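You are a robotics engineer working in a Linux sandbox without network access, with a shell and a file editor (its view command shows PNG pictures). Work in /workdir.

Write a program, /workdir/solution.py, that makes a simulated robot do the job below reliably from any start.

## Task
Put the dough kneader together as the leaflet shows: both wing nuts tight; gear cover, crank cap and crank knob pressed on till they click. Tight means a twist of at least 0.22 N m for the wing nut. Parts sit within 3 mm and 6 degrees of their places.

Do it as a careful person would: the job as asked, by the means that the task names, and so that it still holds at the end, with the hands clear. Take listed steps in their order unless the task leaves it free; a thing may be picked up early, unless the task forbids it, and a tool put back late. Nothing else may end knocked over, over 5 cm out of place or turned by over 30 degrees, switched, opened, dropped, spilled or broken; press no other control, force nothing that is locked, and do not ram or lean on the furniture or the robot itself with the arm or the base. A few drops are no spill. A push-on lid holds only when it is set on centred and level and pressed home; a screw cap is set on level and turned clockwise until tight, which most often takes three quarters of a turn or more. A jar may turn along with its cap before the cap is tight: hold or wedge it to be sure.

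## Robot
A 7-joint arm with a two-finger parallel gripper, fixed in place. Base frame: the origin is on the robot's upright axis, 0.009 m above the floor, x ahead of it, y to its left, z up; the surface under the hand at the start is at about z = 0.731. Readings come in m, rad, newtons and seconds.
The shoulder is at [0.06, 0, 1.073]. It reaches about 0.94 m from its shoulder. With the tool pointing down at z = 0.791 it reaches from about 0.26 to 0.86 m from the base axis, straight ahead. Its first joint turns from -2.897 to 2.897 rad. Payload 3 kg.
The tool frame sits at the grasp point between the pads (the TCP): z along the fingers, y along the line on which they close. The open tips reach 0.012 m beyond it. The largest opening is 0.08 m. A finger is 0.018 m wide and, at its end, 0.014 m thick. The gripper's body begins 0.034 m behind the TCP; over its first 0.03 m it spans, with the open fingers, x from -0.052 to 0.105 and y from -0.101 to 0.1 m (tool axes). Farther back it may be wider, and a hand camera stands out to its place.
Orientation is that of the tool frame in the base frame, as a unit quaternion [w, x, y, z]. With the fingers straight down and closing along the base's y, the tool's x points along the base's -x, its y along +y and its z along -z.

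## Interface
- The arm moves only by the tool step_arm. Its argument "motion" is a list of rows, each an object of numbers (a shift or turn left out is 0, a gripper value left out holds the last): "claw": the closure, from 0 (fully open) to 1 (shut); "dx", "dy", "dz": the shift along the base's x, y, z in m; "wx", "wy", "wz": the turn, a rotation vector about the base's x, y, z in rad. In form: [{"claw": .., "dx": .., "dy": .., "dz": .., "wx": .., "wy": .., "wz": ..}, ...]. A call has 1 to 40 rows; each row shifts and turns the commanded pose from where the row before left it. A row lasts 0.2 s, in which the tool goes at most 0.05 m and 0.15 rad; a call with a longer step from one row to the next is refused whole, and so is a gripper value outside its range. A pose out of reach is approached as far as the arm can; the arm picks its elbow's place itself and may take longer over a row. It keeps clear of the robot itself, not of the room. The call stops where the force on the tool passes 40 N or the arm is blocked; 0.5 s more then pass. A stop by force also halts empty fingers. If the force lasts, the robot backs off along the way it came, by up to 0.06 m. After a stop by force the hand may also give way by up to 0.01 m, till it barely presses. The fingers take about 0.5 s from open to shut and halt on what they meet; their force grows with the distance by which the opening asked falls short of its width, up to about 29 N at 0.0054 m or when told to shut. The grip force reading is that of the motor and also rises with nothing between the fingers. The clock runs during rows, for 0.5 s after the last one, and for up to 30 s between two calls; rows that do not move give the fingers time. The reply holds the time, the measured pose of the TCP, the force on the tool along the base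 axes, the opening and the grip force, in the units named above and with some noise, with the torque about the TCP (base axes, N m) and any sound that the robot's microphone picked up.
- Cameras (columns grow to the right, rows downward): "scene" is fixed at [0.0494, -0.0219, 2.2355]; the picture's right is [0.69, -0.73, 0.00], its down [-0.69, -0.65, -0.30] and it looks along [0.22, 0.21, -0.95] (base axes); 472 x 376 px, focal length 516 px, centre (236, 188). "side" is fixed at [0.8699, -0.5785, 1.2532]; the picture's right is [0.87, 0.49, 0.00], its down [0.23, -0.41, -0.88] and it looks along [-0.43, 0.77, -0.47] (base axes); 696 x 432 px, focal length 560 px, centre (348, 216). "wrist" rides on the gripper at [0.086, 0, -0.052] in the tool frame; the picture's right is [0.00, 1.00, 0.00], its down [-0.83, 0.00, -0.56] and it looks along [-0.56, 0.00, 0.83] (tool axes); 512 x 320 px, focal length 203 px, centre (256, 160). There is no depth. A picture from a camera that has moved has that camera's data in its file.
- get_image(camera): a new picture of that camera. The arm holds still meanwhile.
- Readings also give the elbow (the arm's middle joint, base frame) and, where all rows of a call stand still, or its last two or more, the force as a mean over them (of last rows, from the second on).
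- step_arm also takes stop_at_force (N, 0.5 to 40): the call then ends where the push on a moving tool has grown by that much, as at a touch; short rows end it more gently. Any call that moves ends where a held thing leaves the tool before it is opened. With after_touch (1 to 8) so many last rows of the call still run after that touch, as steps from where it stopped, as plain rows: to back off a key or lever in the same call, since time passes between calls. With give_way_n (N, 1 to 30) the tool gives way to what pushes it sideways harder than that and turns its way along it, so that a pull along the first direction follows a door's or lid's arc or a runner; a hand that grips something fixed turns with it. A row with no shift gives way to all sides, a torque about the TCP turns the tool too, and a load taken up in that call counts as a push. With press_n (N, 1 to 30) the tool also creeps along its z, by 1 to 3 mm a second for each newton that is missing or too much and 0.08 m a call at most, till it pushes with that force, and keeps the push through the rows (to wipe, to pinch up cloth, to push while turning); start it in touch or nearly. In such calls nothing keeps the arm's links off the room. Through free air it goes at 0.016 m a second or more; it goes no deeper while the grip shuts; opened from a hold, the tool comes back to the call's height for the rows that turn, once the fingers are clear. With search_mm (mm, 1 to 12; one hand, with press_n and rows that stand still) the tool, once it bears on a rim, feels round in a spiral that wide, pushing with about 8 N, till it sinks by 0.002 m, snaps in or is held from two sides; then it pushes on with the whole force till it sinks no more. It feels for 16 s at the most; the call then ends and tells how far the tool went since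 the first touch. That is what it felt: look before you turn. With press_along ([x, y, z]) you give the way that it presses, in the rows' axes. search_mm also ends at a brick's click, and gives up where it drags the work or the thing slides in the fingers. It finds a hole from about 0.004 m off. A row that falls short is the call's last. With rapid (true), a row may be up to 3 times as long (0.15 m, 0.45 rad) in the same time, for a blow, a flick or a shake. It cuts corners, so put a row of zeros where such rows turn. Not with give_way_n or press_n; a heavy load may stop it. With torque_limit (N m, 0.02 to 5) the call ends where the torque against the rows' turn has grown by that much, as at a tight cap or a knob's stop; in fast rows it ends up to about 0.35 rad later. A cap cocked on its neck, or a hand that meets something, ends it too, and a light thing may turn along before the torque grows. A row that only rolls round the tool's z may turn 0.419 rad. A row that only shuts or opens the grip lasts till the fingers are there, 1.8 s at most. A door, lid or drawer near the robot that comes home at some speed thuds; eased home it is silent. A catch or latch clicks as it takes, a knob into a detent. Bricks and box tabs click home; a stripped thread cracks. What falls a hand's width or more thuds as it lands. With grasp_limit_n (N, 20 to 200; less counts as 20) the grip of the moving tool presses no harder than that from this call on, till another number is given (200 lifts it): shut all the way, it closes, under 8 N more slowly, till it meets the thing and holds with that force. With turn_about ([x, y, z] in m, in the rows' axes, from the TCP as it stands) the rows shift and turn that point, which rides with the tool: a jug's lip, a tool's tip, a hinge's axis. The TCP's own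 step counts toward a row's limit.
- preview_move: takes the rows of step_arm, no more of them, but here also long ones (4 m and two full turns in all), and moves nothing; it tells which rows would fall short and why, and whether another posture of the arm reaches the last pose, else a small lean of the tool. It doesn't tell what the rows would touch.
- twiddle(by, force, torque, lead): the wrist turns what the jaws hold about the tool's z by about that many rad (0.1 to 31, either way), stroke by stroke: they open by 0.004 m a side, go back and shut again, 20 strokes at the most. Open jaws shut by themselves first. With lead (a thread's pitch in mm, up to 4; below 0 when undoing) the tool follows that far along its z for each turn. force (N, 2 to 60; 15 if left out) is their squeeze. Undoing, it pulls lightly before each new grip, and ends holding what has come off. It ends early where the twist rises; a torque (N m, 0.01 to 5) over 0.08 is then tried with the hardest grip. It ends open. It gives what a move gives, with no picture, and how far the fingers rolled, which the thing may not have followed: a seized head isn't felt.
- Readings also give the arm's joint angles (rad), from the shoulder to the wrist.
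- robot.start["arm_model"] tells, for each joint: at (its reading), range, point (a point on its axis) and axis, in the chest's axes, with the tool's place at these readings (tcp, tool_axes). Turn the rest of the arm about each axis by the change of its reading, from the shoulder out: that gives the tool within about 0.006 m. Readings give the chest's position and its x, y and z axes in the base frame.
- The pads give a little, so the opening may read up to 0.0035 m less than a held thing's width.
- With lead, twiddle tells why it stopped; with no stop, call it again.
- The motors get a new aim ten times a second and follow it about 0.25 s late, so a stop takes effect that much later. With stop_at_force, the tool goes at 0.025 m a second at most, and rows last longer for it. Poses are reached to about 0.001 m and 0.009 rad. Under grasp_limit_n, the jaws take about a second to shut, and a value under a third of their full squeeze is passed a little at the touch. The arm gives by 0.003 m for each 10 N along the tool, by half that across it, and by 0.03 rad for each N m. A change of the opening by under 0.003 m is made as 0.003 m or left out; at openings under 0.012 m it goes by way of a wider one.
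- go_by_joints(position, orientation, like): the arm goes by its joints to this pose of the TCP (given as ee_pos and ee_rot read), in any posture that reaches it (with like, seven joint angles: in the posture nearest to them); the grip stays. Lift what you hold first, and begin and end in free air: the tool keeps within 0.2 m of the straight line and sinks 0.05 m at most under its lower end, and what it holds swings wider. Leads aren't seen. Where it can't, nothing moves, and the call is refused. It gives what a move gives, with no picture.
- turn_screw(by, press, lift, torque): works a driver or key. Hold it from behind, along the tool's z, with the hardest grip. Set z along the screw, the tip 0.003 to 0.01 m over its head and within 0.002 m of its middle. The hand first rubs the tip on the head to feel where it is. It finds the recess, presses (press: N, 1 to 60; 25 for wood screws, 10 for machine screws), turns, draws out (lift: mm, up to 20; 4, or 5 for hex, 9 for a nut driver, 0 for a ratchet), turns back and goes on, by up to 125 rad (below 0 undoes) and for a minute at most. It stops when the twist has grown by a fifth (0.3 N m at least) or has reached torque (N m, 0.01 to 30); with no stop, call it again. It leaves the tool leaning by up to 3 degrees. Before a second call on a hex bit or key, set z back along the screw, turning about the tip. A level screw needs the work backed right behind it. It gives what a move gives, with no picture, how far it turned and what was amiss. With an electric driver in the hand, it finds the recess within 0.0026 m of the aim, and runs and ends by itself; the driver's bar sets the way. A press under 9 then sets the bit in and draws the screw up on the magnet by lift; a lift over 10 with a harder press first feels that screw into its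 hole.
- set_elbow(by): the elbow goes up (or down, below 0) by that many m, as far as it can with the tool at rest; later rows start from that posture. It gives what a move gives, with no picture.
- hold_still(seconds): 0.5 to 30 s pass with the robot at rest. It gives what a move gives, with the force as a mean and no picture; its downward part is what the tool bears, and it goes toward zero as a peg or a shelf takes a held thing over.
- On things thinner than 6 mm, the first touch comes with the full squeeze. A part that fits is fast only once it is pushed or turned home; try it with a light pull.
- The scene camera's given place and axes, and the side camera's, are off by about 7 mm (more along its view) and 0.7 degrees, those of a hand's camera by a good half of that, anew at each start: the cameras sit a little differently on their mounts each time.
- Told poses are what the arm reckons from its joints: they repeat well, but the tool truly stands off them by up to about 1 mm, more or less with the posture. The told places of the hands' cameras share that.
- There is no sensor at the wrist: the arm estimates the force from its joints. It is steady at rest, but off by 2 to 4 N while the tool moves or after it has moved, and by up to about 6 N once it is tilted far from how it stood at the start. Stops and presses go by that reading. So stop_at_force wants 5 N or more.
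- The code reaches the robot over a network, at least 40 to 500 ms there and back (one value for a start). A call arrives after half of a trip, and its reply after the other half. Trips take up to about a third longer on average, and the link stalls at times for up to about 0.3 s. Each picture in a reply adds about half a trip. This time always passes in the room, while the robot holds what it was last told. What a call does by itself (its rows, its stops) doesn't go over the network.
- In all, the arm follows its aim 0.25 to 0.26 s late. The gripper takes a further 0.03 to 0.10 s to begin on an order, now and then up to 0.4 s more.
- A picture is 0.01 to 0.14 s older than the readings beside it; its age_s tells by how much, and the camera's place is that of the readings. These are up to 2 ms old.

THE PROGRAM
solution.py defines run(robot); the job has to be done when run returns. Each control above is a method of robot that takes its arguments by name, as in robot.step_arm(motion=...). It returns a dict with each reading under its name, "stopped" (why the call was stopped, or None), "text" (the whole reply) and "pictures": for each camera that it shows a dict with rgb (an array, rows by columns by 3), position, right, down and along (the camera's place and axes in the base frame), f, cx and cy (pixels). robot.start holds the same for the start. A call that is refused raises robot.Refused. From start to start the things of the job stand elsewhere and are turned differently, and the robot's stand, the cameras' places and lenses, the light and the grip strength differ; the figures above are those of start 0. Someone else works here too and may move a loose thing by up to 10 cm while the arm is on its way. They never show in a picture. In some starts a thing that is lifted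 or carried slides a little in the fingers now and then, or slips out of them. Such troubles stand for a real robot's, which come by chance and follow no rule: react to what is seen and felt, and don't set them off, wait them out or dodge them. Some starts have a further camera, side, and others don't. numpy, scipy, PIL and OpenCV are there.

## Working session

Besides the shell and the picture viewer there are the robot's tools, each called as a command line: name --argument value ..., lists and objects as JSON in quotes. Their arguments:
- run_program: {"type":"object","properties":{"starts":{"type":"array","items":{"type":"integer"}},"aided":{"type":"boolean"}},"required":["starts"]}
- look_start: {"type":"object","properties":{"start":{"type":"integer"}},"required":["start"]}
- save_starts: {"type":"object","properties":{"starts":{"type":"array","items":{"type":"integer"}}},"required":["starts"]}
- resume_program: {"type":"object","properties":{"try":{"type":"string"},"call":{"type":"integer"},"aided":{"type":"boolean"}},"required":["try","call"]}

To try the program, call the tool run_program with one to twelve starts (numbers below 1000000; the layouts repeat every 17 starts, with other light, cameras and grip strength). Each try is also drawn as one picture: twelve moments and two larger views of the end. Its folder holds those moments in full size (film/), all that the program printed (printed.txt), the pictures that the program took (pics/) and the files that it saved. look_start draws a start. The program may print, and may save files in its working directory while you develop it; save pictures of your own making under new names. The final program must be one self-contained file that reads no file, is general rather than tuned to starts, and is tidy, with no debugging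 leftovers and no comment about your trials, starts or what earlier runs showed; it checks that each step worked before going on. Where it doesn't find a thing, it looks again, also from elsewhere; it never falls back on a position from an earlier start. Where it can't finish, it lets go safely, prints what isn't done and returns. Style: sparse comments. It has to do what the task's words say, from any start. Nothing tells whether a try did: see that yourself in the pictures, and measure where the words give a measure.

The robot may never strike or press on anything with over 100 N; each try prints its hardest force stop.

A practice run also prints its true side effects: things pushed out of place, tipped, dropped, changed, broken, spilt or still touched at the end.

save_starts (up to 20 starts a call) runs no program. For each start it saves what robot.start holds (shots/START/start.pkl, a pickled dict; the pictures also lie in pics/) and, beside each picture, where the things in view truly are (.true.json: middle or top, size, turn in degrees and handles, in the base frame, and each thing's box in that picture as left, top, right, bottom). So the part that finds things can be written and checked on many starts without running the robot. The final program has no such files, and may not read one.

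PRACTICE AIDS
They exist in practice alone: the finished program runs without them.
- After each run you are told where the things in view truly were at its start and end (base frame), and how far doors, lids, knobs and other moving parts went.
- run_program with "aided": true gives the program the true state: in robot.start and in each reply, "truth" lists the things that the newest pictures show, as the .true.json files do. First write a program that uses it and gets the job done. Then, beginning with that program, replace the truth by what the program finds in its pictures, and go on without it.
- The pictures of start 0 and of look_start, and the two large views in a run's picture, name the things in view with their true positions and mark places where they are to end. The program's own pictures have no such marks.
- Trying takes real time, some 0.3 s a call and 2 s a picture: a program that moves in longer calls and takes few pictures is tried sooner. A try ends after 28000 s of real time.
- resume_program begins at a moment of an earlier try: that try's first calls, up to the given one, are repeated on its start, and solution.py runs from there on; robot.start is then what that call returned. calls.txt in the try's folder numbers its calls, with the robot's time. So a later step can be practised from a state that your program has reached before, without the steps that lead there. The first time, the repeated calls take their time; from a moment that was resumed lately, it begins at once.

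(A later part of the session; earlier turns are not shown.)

```bash
cd /workdir; cat src/a_base.py src/b_shapes.py src/c_parts.py
```

```text
"""Assembles the dough kneader, steering by the hand camera and by touch.

The parts are found by fitting edge models to the pictures. In the leaflet's order, each one is looked at closely,
taken, measured in the fingers, felt into its seat and checked. Lengths are in m unless a note says mm.
"""
import contextlib
import copy
import functools
import itertools
import re

import cv2
import numpy as np
from scipy.ndimage import maximum_filter
from scipy.spatial import ConvexHull, cKDTree
from scipy.spatial.transform import Rotation

MM = 0.001
TURN = 2 * np.pi
UP = np.array([0.0, 0.0, 1.0])


# ---------------------------------------------------------------- poses

def vec(*values):
    return np.array(values, float)


def second(pair):
    return pair[1]


def cheapest(options, extra):
    """The (option, cost) that is best once extra(option), which is slow to work out, is added."""
    best = None, np.inf
    for option, cost in sorted(options, key=second):
        if cost < best[1]:
            best = min(best, (option, cost + extra(option)), key=second)
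    return best


def norm(v):
    return np.linalg.norm(v, axis=-1)


def unit(v):
    return v / np.maximum(norm(v), 1e-12)[..., None]


def wrap(angle, period=TURN):
    return (angle + period / 2) % period - period / 2


def heading(angle):
    return vec(np.cos(angle), np.sin(angle), 0)


def pose(place=(0, 0, 0), turn=(0, 0, 0)):
    T = np.eye(4)
    T[:3, :3] = Rotation.from_rotvec(turn).as_matrix()
    T[:3, 3] = place
    return T


def shift(x=0.0, y=0.0, z=0.0):
    return pose((x, y, z))


def spin(angle):
    return pose(turn=(0, 0, angle))


def inv(T):
    return np.linalg.inv(T)


def apply(T, points):
    return points @ T[:3, :3].T + T[:3, 3]


def turn_of(T):
    return Rotation.from_matrix(T[:3, :3]).as_rotvec()


def tilt_of(T):
    """The shortest turn that takes the vertical to the frame's z."""
    axis = np.cross(UP, T[:3, 2]) + (1e-9, 0, 0)
    return unit(axis) * np.arctan2(norm(axis), T[2, 2])


def yaw_of(T):
    level = pose(turn=-tilt_of(T)) @ T
    return np.arctan2(level[1, 0], level[0, 0])


def alike(a, b, distance, angle):
    return norm(a[:3, 3] - b[:3, 3]) < distance and norm(turn_of(inv(a) @ b)) < angle


def standing(place, yaw=0.0, tilt=(0, 0, 0)):
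    return pose(place, tilt) @ spin(yaw)


# A "hand" frame is the tool frame turned over: z up the fingers, x away from the camera.
FLIP = pose(turn=(0, np.pi, 0))
SHOULDER = vec(0.06, 0, 1.073)
MOUNT = np.array([[0, 0.82685, 0.56243, -0.0864],
                  [1, 0, 0, 0.0017],
                  [0, 0.56243, -0.82685, 0.0537],
                  [0, 0, 0, 1]])


def bearing(place):
    return np.arctan2(place[1] - SHOULDER[1], place[0] - SHOULDER[0])


def radius(place):
    return norm(place[:2] - SHOULDER[:2])


def leaning(place, yaw, lean):
    """A hand whose fingers point ahead by the angle lean."""
    return standing(place, yaw) @ pose(turn=(0, -lean, 0))


def viewing(target, yaw, lean, distance):
    return leaning(target, yaw, lean) @ pose(-MOUNT[:3, 3] - MOUNT[:3, 2] * distance)


# ---------------------------------------------------------------- shapes (given in mm)

def polygon(r, sides, phase=0.0):
    angles = phase + np.arange(sides) * TURN / sides
    return r * np.c_[np.cos(angles), np.sin(angles)]


def hexagon(flats):
    return polygon(flats / np.sqrt(3), 6, np.pi / 6)


def rectangle(x0, x1, half):
    return np.array([(x0, -half), (x1, -half), (x1, half), (x0, half)], float)


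def cog(count, flank, phase=0.0):
    tooth = [complex(r, -w) for r, w in flank] + [complex(r, w) for r, w in flank[::-1]]
    rim = np.outer(np.exp(1j * (phase + np.arange(count) * TURN / count)), tooth).ravel()
    return np.c_[rim.real, rim.imag]


def at_height(outline, z):
    return np.c_[outline, np.full(len(outline), z)]


class Shape:
    """Edge points, round walls and hiding faces of a rigid thing."""

    def __init__(self, step):
        self.step = step * MM
        self.points, self.tangents = np.zeros((0, 3)), np.zeros((0, 3))
        self.walls, self.faces = np.zeros((0, 5)), np.zeros((0, 3, 3))
        self.cloud = np.zeros((0, 3))

    def _between(self, a, b, step):
        count = max(1, int(round(norm(b - a) / step)))
        return a + np.outer((np.arange(count) + 0.5) / count, b - a)

    def _edge(self, a, b):
        points = self._between(a, b, self.step)
        self.points = np.r_[self.points, points]
        self.tangents = np.r_[self.tangents, np.tile(unit(b - a), (len(points), 1))]

    def _skin(self, rings, capped=True):
        for low, high in zip(rings, rings[1:]):
            self.cloud = np.vstack([self.cloud] + [self._between(a, b, 4 * MM) for a, b in zip(low, high)])
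        for ring in rings:
            self.cloud = np.vstack([self.cloud, ring] + [self._between(a, b, 4 * MM) for a, b in
                                                         zip(ring, np.roll(ring, -1, 0)) if norm(b - a) > 5 * MM])
        if capped:
            rings = [rings[0] * 0 + rings[0].mean(0)] + rings + [rings[-1] * 0 + rings[-1].mean(0)]
        for a, d in zip(rings, rings[1:]):
            b, c = np.roll(a, -1, 0), np.roll(d, -1, 0)
            self.faces = np.r_[self.faces, np.stack([a, b, c], 1), np.stack([a, c, d], 1)]
        normals = np.cross(self.faces[:, 1] - self.faces[:, 0], self.faces[:, 2] - self.faces[:, 0])
        solid = norm(normals) > 1e-9
        self.faces, self.normals = self.faces[solid], unit(normals[solid])
        self.bounds = np.array([self.cloud.min(0), self.cloud.max(0)])

    def every(self, step):
        self.step = step * MM
        return self

    def line(self, ring):
        for a, b in zip(ring * MM, np.roll(ring * MM, -1, 0)):
            self._edge(a, b)
        return self

    def circle(self, r, z, x=0.0):
        count = max(14, int(TURN * r * MM / self.step))
        return self.line(at_height(polygon(r / np.cos(np.pi / count), count) + (x, 0), z))

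    def socket(self, z):
        return self.line(at_height(hexagon(10.3), z))

    def lathe(self, *profile, x=0.0, sides=16):
        """Profile points are (r, z); a third entry marks a bend that shows no edge."""
        for r, z, *smooth in profile:
            if not smooth:
                self.circle(r, z, x)
        corners = np.array([p[:2] for p in profile]) * MM
        for a, b in zip(corners, corners[1:]):
            if b[1] > a[1]:
                rz = self._between(a, b, self.step)
                slope = (b[0] - a[0]) / (b[1] - a[1])
                self.walls = np.r_[self.walls, [(x * MM, 0, z, r, slope) for r, z in rz]]
        self._skin([at_height(polygon(r, sides) + (x * MM, 0), z) for r, z in corners])
        return self

    def loft(self, *rings):
        for ring in rings:
            self.line(ring)
        rings = [ring * MM for ring in rings]
        ways = unit(np.roll(rings[0], -1, 0) - rings[0])
        for k in np.flatnonzero((ways * np.roll(ways, 1, 0)).sum(1) < 0.7):
            for low, high in zip(rings, rings[1:]):
                self._edge(low[k], high[k])
        self._skin(rings)
        return self

    def prism(self, outline, z0, z1):
        return self.loft(at_height(outline, z0), at_height(outline, z1))

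    def fin(self, outline, thickness, start=(0, 0), angle=0.0):
        """An upright plate; its outline is (distance from start, z)."""
        T = standing((*start, 0), angle)
        return self.loft(*[apply(T, np.array([(x, y, z) for x, z in outline]))
                           for y in (thickness / 2, -thickness / 2)])

    def hides(self, points, eye):
        rays = (points - eye).astype(np.float32)
        spans = (self.bounds - eye)[:, None] / (rays + 1e-9)
        if not (spans.min(0).max(1) < np.minimum(spans.max(0).min(1), 1)).any():
            return np.zeros(len(points), bool)
        faces = self.faces[((self.faces[:, 0] - eye) * self.normals).sum(1) < -1e-5] - eye
        blend = np.linalg.inv(faces).astype(np.float32)
        a, b, c = (rays @ blend[:, :, k].T for k in range(3))
        behind = a + b + c > 1 + (0.4 * MM / norm(rays))[:, None]
        return (behind & (np.minimum(np.minimum(a, b), c) > -1e-4)).any(1)

    def edges(self, eye, most):
        """Points and tangents of the edges and outlines seen from eye."""
        way = eye - self.walls[:, :3]
        r, slope = self.walls[:, 3], self.walls[:, 4]
        cosine = (r + slope * way[:, 2]) / np.maximum(norm(way[:, :2]), 1e-6)
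        has = abs(cosine) < 1
        points, tangents = [self.points], [self.tangents]
        for side in (-1, 1):
            angle = np.arctan2(way[has, 1], way[has, 0]) + side * np.arccos(cosine[has])
            out = np.c_[np.cos(angle), np.sin(angle), 0 * angle]
            points.append(self.walls[has, :3] + out * r[has, None])
            tangents.append(unit(out * slope[has, None] + UP))
        stride = 1 + sum(map(len, points)) // most
        points, tangents = np.vstack(points)[::stride], np.vstack(tangents)[::stride]
        seen = ~self.hides(points, eye)
        return points[seen], tangents[seen]


POST_X, PIN_X, ROD_X, DRIPPER_X, CRANK_ARM = 120, 33, -56, 76, 64
DECK = 20
BRIDGE_TOP = 133
POST_TOP = 142.6


def post_shape(shape, x):
    return shape.lathe((4, DECK), (4, 129), (4, POST_TOP - 2), (3, POST_TOP), x=x)


def base_shape():
    quarter = np.array([(139.7, 39.7), (137, 47.5), (130.5, 54), (66, 82), (55, 84.7)])
    half = np.r_[quarter, quarter[::-1] * (-1, 1)]
    shape = Shape(3).prism(np.r_[half, -half], 4, DECK - 0.7)
    shape.lathe((62.4, DECK), (62.4, 24.3), (56.4, 24.3), (56.4, DECK), sides=32)
    return post_shape(post_shape(shape, POST_X), -POST_X)


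def bridge_shape():
    shape = Shape(2.5).prism(rectangle(-135, 135, 29), 0, 8).lathe((3.9, 8), (3.9, 28), (3, 29.5), x=PIN_X)
    for x, r in ((-POST_X, 4.6), (ROD_X, 4.5), (0, 10), (DRIPPER_X, 6), (POST_X, 4.6)):
        shape.circle(r, 8, x).circle(r, 0, x)
    return shape


def bowl_shape():
    wall = (55, 0), (55, 6, 0), (66, 6, 0), (70.2, 11), (84.7, 90.4), (82.2, 90.4), (68.8, 9.8)
    return Shape(2).lathe(*wall, sides=40).lathe((3.7, 9.8), (3.7, 27.5, 0), (2.4, 29))


def shaft_shape():
    rings = [at_height(hexagon(flats), z) for flats, z in ((10, 24), (10, 127), (7.4, 130))]
    return Shape(1).lathe((11, 0), (11, 24)).circle(4.2, 0).loft(*rings)


def blade_shape():
    shape = Shape(1.2).lathe((11, 20.5), (11, 49.5)).socket(49.5).socket(20.5)
    for angle in np.arange(3) * TURN / 3 - 0.015:
        shape.fin([(11, 0.3), (35.3, 0.3), (35.3, 28.3), (11, 28.3)], 4, angle=angle)
        shape.fin([(0, 0.3), (21, 0.3), (23.8, 3), (23.8, 19), (21, 21.8), (0, 28.3)], 4,
                  35.3 * heading(angle)[:2], angle + 0.49)
    return shape


def nut_shape():
    shape = Shape(0.7).lathe((7.9, 0), (7.9, 9.8)).circle(4.3, 9.8).circle(4.3, 0)
    for angle in (0, np.pi):
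        shape.fin([(7.5, 1), (14, 4.7), (17.8, 12.5), (17.5, 15.8), (13.8, 17.9), (10.7, 17.3), (7.5, 11.2)], 3.7,
                  angle=angle)
    return shape


def gear_shape():
    shape = Shape(2.5).prism(cog(22, [(19.7, 1.8), (22, 1.3), (24, 0.5)]), 0, 8)
    return shape.every(0.6).lathe((11, 8), (11, 18)).socket(18).socket(0)


def pinion_shape():
    shape = Shape(1.4).prism(cog(10, [(7.5, 1.2), (10, 1.3), (12, 0.5)], TURN / 20), 8, 16).every(0.7)
    shape.lathe((7.4, 0), (7.4, 8, 0)).lathe((7.4, 16, 0), (7.4, 35.4)).circle(4.2, 0)
    return shape.prism(hexagon(10), 36, 47.2).lathe((3.5, 49), (3.5, 56), (2.7, 57))


def cover_shape():
    inner, outer = rectangle(-27, 48.4, 26.3), rectangle(-29.6, 51, 28.9)
    shape = Shape(1.5).loft(at_height(inner, 29), at_height(inner, 0), at_height(outer, 0), at_height(outer, 31.5))
    return shape.circle(8, 31.5, PIN_X).circle(8, 29, PIN_X)


def crank_shape():
    shape = Shape(0.9).lathe((11, 0), (11, 13)).socket(13).socket(0).prism(rectangle(8, CRANK_ARM, 7), 0, 8)
    return shape.lathe((7.5, 0), (7.5, 8), (4, 8), (4, 26), (3, 27), x=CRANK_ARM)


SHAPES = dict(
    base=base_shape(), post=post_shape(Shape(1), 0), bridge=bridge_shape(), bowl=bowl_shape(), shaft=shaft_shape(),
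    blade=blade_shape(), nut=nut_shape(), gear=gear_shape(), pinion=pinion_shape(), crank=crank_shape(),
    sleeve=Shape(1.2).lathe((9.9, 0), (9.9, 105)).circle(4.5, 105).circle(4.5, 0),
    washer=Shape(0.6).lathe((8, 0), (8, 1.6)).circle(4.3, 1.6).circle(4.3, 0),
    bush=Shape(0.8).lathe((9.5, 0), (9.7, 8), (13, 8), (13, 16)).circle(6, 16).circle(6, 0),
    cover=cover_shape(),
    dripper=Shape(1).lathe((3.4, 0), (4.4, 4, 0), (4.4, 17.5), (17, 17.5), (17.5, 44), (16.3, 44), (16, 19, 0),
                           sides=24),
    rod=Shape(1).lathe((4, 0), (4, 65.5), (9, 65.5), (9, 79), (7, 81)),
    knob=Shape(1).lathe((9.5, 0), (9.9, 8.3, 0), (12.8, 19.3, 0), (13, 28.2, 0), (9, 33.9)).circle(4.2, 0),
    cap=Shape(0.7).lathe((9, 0), (9, 8.5), (6, 12)).circle(3.7, 0),
)
HEXES = dict(gear=Shape(0.4).prism(hexagon(10.3), 17.9, 18), pinion=Shape(0.5).prism(hexagon(10), 36, 47.2))
PEG = Shape(9).lathe((3.5, 0), (3.5, 22))
PROPS = dict(sleeve=PEG, shaft=PEG, pinion=PEG, washer=Shape(9).prism(rectangle(-3, 3, 15), -8, 0),
             dripper=Shape(9).lathe((12, 0), (12, 15)), rod=Shape(9).lathe((12, 0), (12, 45)),
             bridge=Shape(9).prism(rectangle(-80, -70, 28), -12, 0).prism(rectangle(70, 80, 28), -12, 0))


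def resting_poses(shape, period, two_faced):
    """The ways in which the shape can lie on a table, upright first."""
    planes, centre = ConvexHull(shape.cloud).equations, shape.cloud.mean(0)
    feet = centre - planes[:, :3] * (planes @ np.r_[centre, 1])[:, None]
    stable = (feet @ planes[:, :3].T + planes[:, 3]).max(1) < 0.2 * MM
    heights = norm(feet - centre)
    stable &= heights < 3.2 * heights.min()
    rests = [np.eye(4)]
    for up in -planes[stable, :3]:
        side = wrap(np.arctan2(up[1], up[0]), period) if period > 1.5 else 0
        up = heading(side) * norm(up[:2]) + UP * (abs(up[2]) if two_faced else up[2])
        if all(norm(rest[2, :3] - up) > 0.25 for rest in rests):
            T = pose(turn=heading(side - np.pi / 2) * np.arccos(np.clip(up[2], -1, 1)))
            rests.append(shift(z=-apply(T, shape.cloud)[:, 2].min()) @ T)
    return rests


class Kind:
    """period: the turn that leaves it alike (0 if round). spots: balls (x, z, r) that show its tint.
    typical: the share of its edges that pictures show. tipping: the tilt at which it falls over."""

    def __init__(self, name, tint, typical, period, spots, floors=(0, 8)):
        self.name, self.shape, self.tint, self.period, self.typical = name, SHAPES[name], tint, period, typical
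        self.spots = np.array([(x, 0, z) for x, z, _ in spots]) * MM
        self.blob = np.mean([r for _, _, r in spots]) * MM
        self.middle = self.spots.mean(0)
        self.floors = np.array(floors) * MM
        self.size = norm(self.shape.cloud - self.middle).max()
        self.span = norm((self.shape.cloud - self.middle)[:, :2]).max()
        self.rests = resting_poses(self.shape, period, name in ("sleeve", "washer"))
        cloud = self.shape.cloud - self.shape.cloud.mean(0)
        foot = cloud[cloud[:, 2] < cloud[:, 2].min() + 1 * MM]
        self.tipping = np.arctan2((foot[:, :2] @ polygon(1, 12).T).max(0).min(), -foot[0, 2])


KINDS = {kind.name: kind for kind in (
    Kind("base", "red", 0.68, np.pi, [(0, 19, 80)], (-30, -20, -10, 0, 10, 20, 30)),
    Kind("bridge", "silver", 0.78, TURN, [(0, 8, 28)], (0, 8, 20)),
    Kind("bowl", "steel", 0.64, 0, [(0, 80, 70)]),
    Kind("cover", "red", 0.75, TURN, [(11, 20, 26)]),
    Kind("sleeve", "black", 0.74, 0, [(0, 20, 8), (0, 60, 8), (0, 95, 8)]),
    Kind("dripper", "blue", 0.78, 0, [(0, 32, 14)], (0, 8, 16)),
    Kind("blade", "white", 0.63, TURN / 3, [(0, 36, 11)]),
    Kind("crank", "silver", 0.63, TURN, [(32, 6, 7)]),
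    Kind("gear", "white", 0.48, TURN / 22, [(0, 8, 20)]),
    Kind("knob", "black", 0.69, 0, [(0, 22, 11)]),
    Kind("bush", "brass", 0.74, 0, [(0, 12, 11)]),
    Kind("cap", "red", 0.72, 0, [(0, 7, 7)]),
    Kind("nut", "brass", 0.54, np.pi, [(0, 8, 8)]),
    Kind("rod", "black", 0.55, 0, [(0, 73, 7)]),
    Kind("shaft", "steel", 0.61, TURN / 6, [(0, 22, 8), (0, 60, 5), (0, 95, 5), (0, 126, 5)]),
    Kind("pinion", "steel", 0.41, TURN / 10, [(0, 14, 10), (0, 40, 6)]),
    Kind("washer", "steel", 0.7, 0, [(0, 1, 7)], (0, 8, 16)),
)}
```

```bash
cd /workdir; cat src/f_arm.py src/g_bench.py
```

```text
# ---------------------------------------------------------------- the arm

ROLLS = (-1.85, 3.45)
STROKE = (3.3, -1.65)
BODY = MM * np.array([((-25, -103, 34), (25, 103, 60)), ((-34, -104, 60), (34, 104, 125)),
                      ((25, -20, 41), (53, 20, 86)), ((-72, -8, 68), (-34, 8, 100)),
                      ((-96, -18, 47), (-70, 18, 85)), ((-109, -18, 56), (-96, 18, 85)),
                      ((-47, -91, 107), (47, 47, 150)), ((-55, -55, 150), (55, 55, 300))])
BODY_CORNERS = np.vstack([box_corners(*box) for box in BODY])
FOREARM = MM * np.array([(0, 0, 55), (0, 85, 48), (-50, 80, 45), (-100, 70, 45), (-150, 50, 50), (-200, 25, 55),
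                         (-270, 0, 60)])


class Trouble(Exception):
    """A step did not go as planned."""


class Lost(Trouble):
    """Trying again will not help."""


def roll_of(T):
    """The hand's yaw against the arm's bearing, on the side that the last joint can take."""
    return 0.785 + wrap(yaw_of(T) - bearing(T[:3, 3]) - 0.785)


def wrist_of(T):
    """About where the forearm ends."""
    flange = apply(T, UP * 0.207)
    ahead = unit(flange - SHOULDER)
    return flange - 0.088 * unit(ahead - T[:3, 2] * (ahead @ T[:3, 2]))


def overreach(T):
    """How much too far, or below 0 too near, the hand is."""
    distance = norm(wrist_of(T) - SHOULDER)
    return distance - np.clip(distance, 0.22, 0.7175)


def in_reach(T):
    return ROLLS[0] < roll_of(T) < ROLLS[1] and not overreach(T)


def reachable(T):
    """T, moved along the arm's bearing as far as need be."""
    for _ in range(8):
        if overreach(T):
            T = pose(-1.1 * overreach(T) * heading(bearing(T[:3, 3]))) @ T
    return T


def hand_boxes(opening):
    return np.r_[finger_boxes(opening), BODY]


def lowest(T, boxes):
    return T[2, 3] + (boxes * T[2, :3]).min(1).sum(1).min()


def room(points, T, boxes):
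    """The gap between the points and the boxes of a hand at T."""
    local = apply(inv(T), points[norm(points[:, :2] - T[:2, 3]) < 0.3])
    local = local[((local > boxes[:, 0].min(0) - 0.04) & (local < boxes[:, 1].max(0) + 0.04)).all(1)]
    gaps = np.maximum(boxes[:, None, 0] - local, local - boxes[:, None, 1])
    return (norm(np.maximum(gaps, 0)) + np.minimum(gaps.max(2), 0)).min(initial=0.04)


class Forearm:
    """About where the forearm is for a hand at T and an elbow on that side. It bulges along the wrist's hinge."""

    def __init__(self, T, elbow=SHOULDER + UP):
        flange, down = apply(T, UP * 0.207), -T[:3, 2]
        left, ahead = heading(bearing(flange) + np.pi / 2), unit(flange - SHOULDER)
        for _ in range(3):
            hinge = np.cross(ahead, down)
            self.bend = hinge @ left
            hinge = unit(hinge + left * max(0.1 - self.bend, 0))
            crook = unit(np.cross(down, hinge))
            wrist = flange - 0.088 * crook
            span, out = norm(wrist - SHOULDER), unit(wrist - SHOULDER)
            spread = 0.21 + np.arccos(np.clip((0.393 ** 2 + span ** 2 - 0.327 ** 2) / (2 * 0.393 * span), -1, 1))
            aside = unit(np.cross(out, np.cross(out, elbow - SHOULDER)))
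            ahead = unit(ahead / 2 + out * np.cos(spread) + aside * np.sin(spread))
        self.roll = 0.785 + wrap(-np.arctan2(crook @ T[:3, 1], crook @ T[:3, 0]) - 0.785)
        self.balls = wrist + FOREARM[:, :2] @ (ahead, hinge)

    def room(self, points, floor):
        high = points[points[:, 2] > self.balls[:, 2].min() - 0.08]
        gaps = norm(high[:, None] - self.balls).min(0, initial=1)
        return (np.minimum(gaps, self.balls[:, 2] - floor) - FOREARM[:, 2]).min()


def leeway(points, T, floor):
    """The forearm's room, to whichever side the arm lets its elbow hang."""
    left = heading(bearing(T[:3, 3]) + np.pi / 2)
    return min(Forearm(T, SHOULDER + UP + side * left).room(points, floor) for side in (-0.5, 0, 0.5))


def at_level(T, z):
    return shift(z=z - T[2, 3]) @ T


def straight(start, end, stride, turn=0.12):
    way, axis = end[:3, 3] - start[:3, 3], turn_of(inv(start) @ end)
    count = int(np.ceil(max(norm(way) / stride, norm(axis) / turn, 1)))
    return [pose(way * part) @ start @ pose(turn=axis * part) for part in np.arange(1, count + 1) / count]


def swing(start, end, stride, turn):
    """A path round the robot's upright axis."""
    a, b = (np.r_[radius(T[:3, 3]), bearing(T[:3, 3]), T[2, 3], bearing(T[:3, 3]) + roll_of(T), tilt_of(T)]
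            for T in (start, end))
    way = b - a
    count = int(np.ceil(max(norm(way[:3] * (1, max(a[0], b[0]), 1)) / stride, norm(way[3:]) / turn, 1)))
    return [standing(SHOULDER * (1, 1, 0) + c[0] * heading(c[1]) + UP * c[2], c[3], c[4:])
            for c in a + np.outer(np.arange(1, count + 1) / count, way)]


class Arm:
    """hand is where the hand is, aim where it was told to be."""

    def __init__(self, robot):
        self.robot, self.seat = robot, np.eye(4)
        self.loaded = self.clicked = self.popped = False
        self.read(robot.start)
        self.aim = self.hand

    def read(self, reply):
        self.reply, self.text, self.stopped = reply, reply.get("text", ""), reply.get("stopped")
        self.elbow, self.joints = vec(*reply["elbow"]), reply["joint angles"]
        self.hand = pose(reply["ee_pos"], Rotation.from_quat(np.roll(reply["ee_rot"], -1)).as_rotvec()) @ FLIP
        self.force, self.torque, self.width = vec(*reply["ft_force"]), vec(*reply["ft_torque"]), reply["grip_width"]
        self.clicked |= bool(re.search("heard:.*(snap|click)", self.text))
        self.popped |= bool(re.search("heard:.*pop", self.text))

    def rows(self, path):
        """The rows for a path, in round numbers, and the pose at which they end."""
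        rows, T = [], self.aim
        for goal in path:
            way, turn = np.round(goal[:3, 3] - T[:3, 3], 4), np.round(turn_of(goal @ inv(T)), 3)
            T = pose(T[:3, 3] + way, turn) @ pose(turn=turn_of(T))
            rows.append(dict(zip(("dx", "dy", "dz", "wx", "wy", "wz"), map(float, np.r_[way, turn]))))
        return rows, T

    def follow(self, path, opening=None, **options):
        """Runs along the poses; False if the arm stopped on the way."""
        scale = 3 if options.get("rapid") else 1
        path = [T for ends in zip([self.aim] + path, path) for T in straight(*ends, 0.049 * scale, 0.147 * scale)]
        for first in range(0, len(path), 40):
            leg = [self.aim] + path[first:first + 40]
            rows, self.aim = self.rows(leg[1:])
            if opening is not None:
                rows[0]["claw"] = float(np.clip(1 - opening / 0.08, 0, 1))
            self.read(self.robot.step_arm(motion=rows, **options))
            if self.stopped and "line" not in self.stopped:
                self.aim = self.hand
            elif self.stopped or "press_n" in options:
                z = self.hand[2, 3] - max(self.force[2], 0) * 0.3 * MM
                if self.stopped:
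                    self.aim = min(leg, key=lambda T: norm((T - at_level(self.hand, z))[:3, 3]))
                self.aim = at_level(self.aim, z)
            if not alike(self.aim, self.hand, 6 * MM, 0.04):
                self.aim = self.hand
            if self.loaded and self.width < 1 * MM:
                self.loaded = False
                raise Trouble("the part slipped out of the fingers")
            if self.stopped:
                return False
        return True

    def trust(self, share):
        """In free air, takes part of the hand's miss as an error of the aim."""
        miss = inv(self.aim) @ self.hand
        self.aim = self.aim @ pose(share * miss[:3, 3], share * turn_of(miss))

    def line(self, T, stride=0.012, **options):
        return self.follow(straight(self.aim, T, stride) + [T], **options)

    def rise(self, height, stride=0.012, **options):
        return self.line(shift(z=height) @ self.aim, stride, **options)

    def withdraw(self, distance):
        """Backs away along the fingers."""
        T = reachable(self.aim @ shift(z=distance))
        return any(self.line(T, stride * MM) for stride in (8, 3, 3))

    def settle(self, T, points=np.zeros((1, 3)), tolerance=0.3 * MM):
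        """Brings the hand to T so that these points of it are closely in place."""
        for _ in range(5):
            if not self.follow(straight(self.aim, shift(z=2 * MM) @ T, 4 * MM) + [T] * 3, stop_at_force=12):
                return False
            self.trust(0.6)
            if norm((apply(self.hand, points) - apply(T, points))[:, :2]).max() < tolerance:
                break
        return True

    def jaws(self, opening, **options):
        self.follow([self.aim], opening, **options)

    def press(self, force, rows=6):
        self.follow([self.aim] * rows, press_n=force, press_along=[0, 0, -1])

    def ease(self):
        if self.force[2] > 14:
            self.press(5)

    def raise_elbow(self):
        aside = (self.elbow - SHOULDER) @ heading(bearing(wrist_of(self.hand)) + np.pi / 2)
        if abs(aside) > 0.04:
            self.read(self.robot.set_elbow(by=0.3))
            self.aim = self.hand

    def untwist(self):
        """Turns the upper arm back to the middle of its range; the hand has to be in free air."""
        here = dict(position=self.reply["ee_pos"], orientation=self.reply["ee_rot"])
        with contextlib.suppress(self.robot.Refused):
            self.read(self.robot.go_by_joints(**here, like=[float(bearing(self.hand[:3, 3])), 0, 0, *self.joints[3:]]))
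            self.aim = self.hand

    def look(self):
        view = View(self.robot.get_image(camera="wrist")["pictures"]["wrist"], self.seat, self.width)
        self.hand = view.hand
        return view


# ---------------------------------------------------------------- finding the things

SURE, LIKELY = 0.88, 0.72
SURVEY = ((0, .1), (-.2, .12), (-.42, .1), (-.48, -.1), (-.3, -.16), (-.12, -.16), (.06, -.16), (.24, -.16),
          (.45, -.15), (.52, .04), (.32, 0), (.16, .02), (.22, .27), (.42, .25))


class Thing:
    def __init__(self, kind):
        self.kind, self.T, self.merit = kind, None, 0
        self.fitted = self.fallen = False
        self.leads, self.not_at, self.misses, self.set_downs = [], [], [], 0

    @property
    def middle(self):
        return apply(self.T, self.kind.middle)

    @property
    def cloud(self):
        return apply(self.T, self.kind.shape.cloud)

    @property
    def top(self):
        return vec(*self.middle[:2], self.cloud[:, 2].max())


def overview(place, height=0.3):
    r = radius(place)
    out = r - np.clip(r - 0.05, 0.25, 0.61)
    return viewing(place, bearing(place), np.arctan2(out, height) - 0.597, np.hypot(out, height))


def thinned(points):
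    points = points[np.argsort(-points[:, 2])]
    cells = np.floor(points / (3 * MM, 3 * MM, 8 * MM)) @ (1e7, 1e3, 1)
    return points[np.unique(cells, return_index=True)[1]]


class Bench:
    """Knows where the things are and moves the hand between them."""

    def __init__(self, robot):
        self.arm = Arm(robot)
        self.things = [Thing(kind) for kind in KINDS.values()
                       for _ in range(2 if kind.name in ("sleeve", "nut", "washer") else 1)]
        self.base, self.held = self.things[0], None
        self.hold = self.pinch = np.eye(4)
        self.felt, self.props, self.doubted = np.zeros((0, 3)), [], np.zeros(3)
        self.table = self.stations = self.ground = None

    def part(self, name, fitted=True):
        return next((thing for thing in self.things
                     if thing.kind.name == name and (thing.fitted == fitted or thing is self.base)), None)

    def lying(self, *but):
        return [thing for thing in self.things if thing.T is not None and thing is not self.held and thing not in but]

    def obstacles(self, *but):
        clouds = [thing.cloud for thing in self.lying(*but)]
        return thinned(np.vstack([self.felt, self.ground.fence] + self.props + clouds))

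    def skyline(self):
        return max(thing.top[2] for thing in self.lying())

    def seeing(self, views, *things):
        """The views, told what may hide these things in them."""
        for view in views:
            view.covers = [(other.kind.shape, other.T) for other in self.lying(*things)]
            if self.held and self.held not in things:
                view.covers.append((self.held.kind.shape, view.hand @ self.hold))
        return views

    def bulk(self, opening=None):
        """Boxes round the hand and what it holds."""
        boxes = np.r_[hand_boxes(self.arm.width), finger_boxes(opening or self.arm.width)]
        if self.held:
            load = apply(self.hold, self.held.kind.shape.cloud)
            boxes = np.r_[boxes, [(load.min(0), load.max(0))]]
        return boxes

    def mind_forearm(self, points, T):
        """Makes sure that the forearm will be clear when the hand goes on to T."""
        if T[2, 2] < 0.9 or Forearm(T, self.arm.elbow).room(points, self.table) < 0.015:
            self.arm.raise_elbow()
        log('   forearm %.0f' % (1000 * Forearm(T, self.arm.elbow).room(points, self.table))) if Forearm(T, self.arm.elbow).room(points, self.table) < 0.03 else 0
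        if Forearm(T, self.arm.elbow).room(points, self.table) < 4 * MM:
            raise Trouble("the forearm has no room")

    def travel(self, T, opening=None):
        """Goes up as far as need be, across and down to T; by touch where the way down is tight."""
        arm, points, boxes = self.arm, self.obstacles(), self.bulk(opening)

        def clear(hand, boxes=BODY):
            return (room(points, hand, boxes) > 0.015 and leeway(points, hand, self.table + 0.04) > 0.015
                    and lowest(hand, BODY) > self.table + 0.06)

        far = norm((T - arm.aim)[:2, 3]) > 0.12
        floor = 0.02 + (self.skyline() if far else self.table)
        for top in max(arm.aim[2, 3], T[2, 3]) + np.arange(0, 0.4, 0.01):
            ends = reachable(at_level(arm.aim, top)), reachable(at_level(T, top))
            if (min(lowest(end, boxes) for end in ends) > floor
                    and all(clear(hand, boxes) for hand in swing(*ends, 0.025, 0.2))):
                break
        stride, turn = (0.035, 0.13) if self.held else (0.06, 0.3)
        low = [ends[1], *itertools.takewhile(clear, straight(ends[1], T, 0.01))][-1]
        near = reachable(at_level(T, min(top, low[2, 3] + 0.04)))
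        path = straight(arm.aim, ends[0], 0.03) + [ends[0]] + swing(*ends, stride, turn) + [ends[1]]
        path += straight(ends[1], near, 0.025) + straight(near, low, 0.01) + [low] * 2
        done = arm.follow(list(map(reachable, path)), opening, rapid=not self.held)
        if done:
            self.mind_forearm(points, T)
        if done and not alike(low, T, 1 * MM, 0.01):
            log('   tight', show(inv(T) @ low))
            done = arm.line(T, 4 * MM, stop_at_force=12)
        log('   travel stopped', extra(arm), show(inv(T) @ arm.hand), arm.joints) if not done else 0
        if not done and not alike(arm.hand, T, 0.01, 0.05):
            raise Trouble("the arm was stopped on its way")
        arm.trust(0.3)

    def look_from(self, T):
        """A picture from well above the things."""
        self.arm.follow(swing(self.arm.aim, T, 0.08, 0.33) + [T] * 3, 0.08, rapid=True)
        self.arm.raise_elbow()
        return self.arm.look()

    def circle(self, place):
        """Close pictures from three sides of a place."""
        arm, points, views = self.arm, self.obstacles(), []
        if abs(arm.joints[2]) > 1.6 and not self.held:
            way = bearing(self.base.middle)
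            self.travel(at_level(standing(SHOULDER + 0.59 * heading(way), way), self.table + 0.32))
            log('  untwist', arm.joints)
            arm.untwist()
            log('  untwisted', arm.joints, extra(arm))
        opening = None if self.held else 0.08
        rolls = (-1.2, 0, 1.2) if radius(place) > 0.81 else (-1.3, 0.8, 2.9)
        for roll in rolls[::1 if roll_of(arm.aim) < rolls[1] else -1]:
            for rise in np.arange(0.04, 0.3, 0.01):
                hand = reachable(standing(place + UP * rise, bearing(place) + roll))
                if (room(points, hand, self.bulk(opening)) > 0.02 and hand[2, 3] > self.table + 0.07
                        and leeway(points, hand, self.table) > 0.02):
                    break
            self.travel(hand, opening)
            views.append(arm.look())
        arm.raise_elbow()
        return views

    def plausible(self, thing, T):
        """Whether the thing can lie at T: on something, and not inside another thing."""
        cloud, middle = apply(T, thing.kind.shape.cloud[::3]), apply(T, thing.kind.middle)
        buried = max((other.kind.shape.hides(apply(inv(other.T), cloud), apply(inv(other.T), middle + UP)).mean()
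                      for other in self.lying(thing)), default=0)
        highest = 0.2 if thing.fallen and norm((middle - self.base.middle)[:2]) < 0.15 else 0.026
        return (-8 * MM < cloud[:, 2].min() - self.table < highest and buried < 0.9
                and not self.ground.at(self.ground.foreign, middle))

    def places(self, thing, views, rest):
        """Where the thing's tint shows: on the table, the base or, after a fall, the bridge."""
        grids, bridge = [self.ground.grid], self.part("bridge")
        if thing.fallen:
            grids += [level_grid(self.base.T @ shift(z=z * MM), (-0.15, 0.15), (-half, half), Ground.CELL)
                      for z, half in [(DECK, 0.09)] + [(BRIDGE_TOP, 0.04)] * bool(bridge)]
        places, merits = map(np.concatenate, zip(*[likely_places(thing.kind, views, grid, rest) for grid in grids]))
        return [place for place in places[np.argsort(-merits)] if not self.ground.at(self.ground.foreign, place)
                and all(norm((place - other)[:2]) > 0.02 for other in thing.not_at)]

    def search(self, thing, views):
        """The poses in which the views may show the thing, with their merits, best first."""
        kind, leads = thing.kind, []
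        self.seeing(views, thing)
        for rests, tries in ((kind.rests[:1], 30), (kind.rests[1:], 5)):
            for place in self.places(thing, views, rests[0])[:tries] if rests else []:
                if leads and leads[0][1] > SURE:
                    break
                T, merit = max((identify(kind, place, views, rest) for rest in rests), key=second)
                if merit > 0.5 and self.plausible(thing, T):
                    leads = sorted(leads + [(T, merit)], key=second, reverse=True)
        return leads[:3]

    def look_over(self, places):
        """Pictures from above of these places on the table."""
        height = max(0.3, self.skyline() - self.table + 0.15)
        self.arm.line(reachable(at_level(self.arm.aim, max(self.arm.aim[2, 3], self.table + height - 0.1))), 0.03)
        return [self.look_from(overview(place, height)) for place in places]

    def survey(self):
        """Finds the base, the seat of the camera and then all the parts."""
        arm, base = self.arm, self.base
        views = [View(picture, np.eye(4), 0.08 if name == "wrist" else None)
                 for name, picture in arm.robot.start["pictures"].items()]
        grid = level_grid(shift(z=0.74), (-0.3, 0.95), (-0.9, 0.9), 0.01)
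        for place in likely_places(base.kind, views, grid)[0][:3]:
            views = [self.look_from(viewing(place, bearing(place) + roll, lean, 0.36))
                     for roll, lean in ((-1.5, -0.1), (0, -0.2), (1.5, -0.1), (3, -0.3))]
            place = [*likely_places(base.kind, views, grid)[0], place][0]
            base.T, base.merit = identify(base.kind, place, views, np.eye(4))
            log('base', show(base.T), base.merit)
            if base.merit > 0.5:
                break
        else:
            raise Trouble("the base is nowhere to be seen")
        facing = bearing(place) - np.pi / 2
        base.T = standing(base.T[:3, 3], facing + wrap(yaw_of(base.T) - facing, np.pi))
        self.table = base.T[2, 3]
        self.stations = apply(base.T, at_height(SURVEY, 0))
        self.take_stock(views + self.look_over(self.stations))
        for thing in self.things:
            if thing.merit < SURE:
                with contextlib.suppress(Trouble):
                    self.locate(thing)
        self.note_props()

    def note_props(self):
        """The pegs and bars on which parts stand stay behind on the boards."""
        for thing in self.lying():
            if thing.kind.name in PROPS and thing.T[2, 3] > self.table + 5 * MM and thing.T[2, 2] > 0.98:
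                yaw = yaw_of(thing.T if thing.kind.period else self.base.T)
                self.props.append(apply(standing(thing.T[:3, 3], yaw), PROPS[thing.kind.name].cloud))

    def take_stock(self, views):
        base = self.base
        base.T = calibrate(self.arm.seat, base.kind.shape, base.T, views)
        self.table, self.ground = base.T[2, 3], Ground(base.T)
        for thing in self.things[1:]:
            (thing.T, thing.merit), *thing.leads = self.search(thing, views) or [(None, 0)]
            log(thing.kind.name, thing.T is not None and show(inv(base.T) @ thing.T), '%.2f' % thing.merit)
            if thing.kind.name == "cover":
                self.ground.chart(self.seeing(views))

    def examine(self, thing, views):
        """The thing's pose and merit in close views of the place where it should be."""
        kind = thing.kind
        self.seeing(views, thing)
        T, merit = refine(kind, thing.T, views, 6)
        log('  closeup', kind.name, show(inv(thing.T) @ T), '%.2f' % merit)
        if merit < SURE or T[2, 2] < 0.99 or thing.fallen:
            place = vec(*thing.middle[:2], max(self.table, thing.cloud[:, 2].min() - 8 * MM))
            tries = [(T, merit)] + [identify(kind, place, views, rest) for rest in kind.rests]
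            best = max(tries, key=second)[1]
            enough = np.clip(0.8, best - 0.2, best)
            T, merit = max(tries, key=lambda found: (found[1] >= enough, evidence(kind, found[0], views)))
            log('  rescan', kind.name, show(inv(self.base.T) @ T), '%.2f' % merit, np.array([m for _, m in tries]))
        T = levelled(kind, T, views)
        return keyed(kind, T, views) if kind.name in HEXES else T, merit

    def confirm(self, thing):
        """How well close pictures show the thing about where it is thought to be."""
        for _ in range(2):
            T, merit = self.examine(thing, self.circle(thing.top))
            if merit < 0.55 or not self.plausible(thing, T):
                break
            moved = norm(apply(T, thing.kind.middle) - thing.middle)
            self.move(thing, T)
            if moved < 0.015:
                return merit
        return 0

    def locate(self, thing):
        """Looks closely at a thing, and further and further round if it has gone.
        A faint sighting counts for more the longer no better one turns up."""
        rounds = [self.stations + 0.02 * k * heading(2 * k) for k in (1, 2, 3)]
        leads, thing.leads, best = thing.leads, [], (None, 0)
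        if thing.T is not None:
            leads = [(thing.T, thing.merit)] * bool(thing.merit) + leads
            rounds.insert(0, at_height(thing.middle[:2] + polygon(0.09, 4, bearing(thing.middle)), self.table))
        for searches, places in enumerate([None] + rounds):
            if searches:
                leads = self.search(thing, self.look_over(places))
                log('  searched', thing.kind.name, [(show(inv(self.base.T) @ T), '%.2f' % m) for T, m in leads])
            for T, _ in leads:
                self.move(thing, T)
                merit = self.confirm(thing)
                best = max(best, (thing.T, merit), key=second)
                if merit > LIKELY:
                    break
                thing.not_at += [thing.middle] * (searches > 1)
            if best[1] > LIKELY - 0.04 * searches:
                thing.merit = best[1]
                return self.move(thing, best[0])
        thing.not_at = []
        raise Lost(f"the {thing.kind.name} is nowhere to be seen")

    def move(self, thing, T):
        """Notes a new pose; what is fitted moves with the base."""
        if thing is self.base:
            T = standing(T[:3, 3], yaw_of(thing.T) + wrap(yaw_of(T) - yaw_of(thing.T), np.pi))
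            self.table = T[2, 3]
            for part in self.things:
                if part.fitted:
                    part.T = T @ inv(thing.T) @ part.T
        thing.T = T
```

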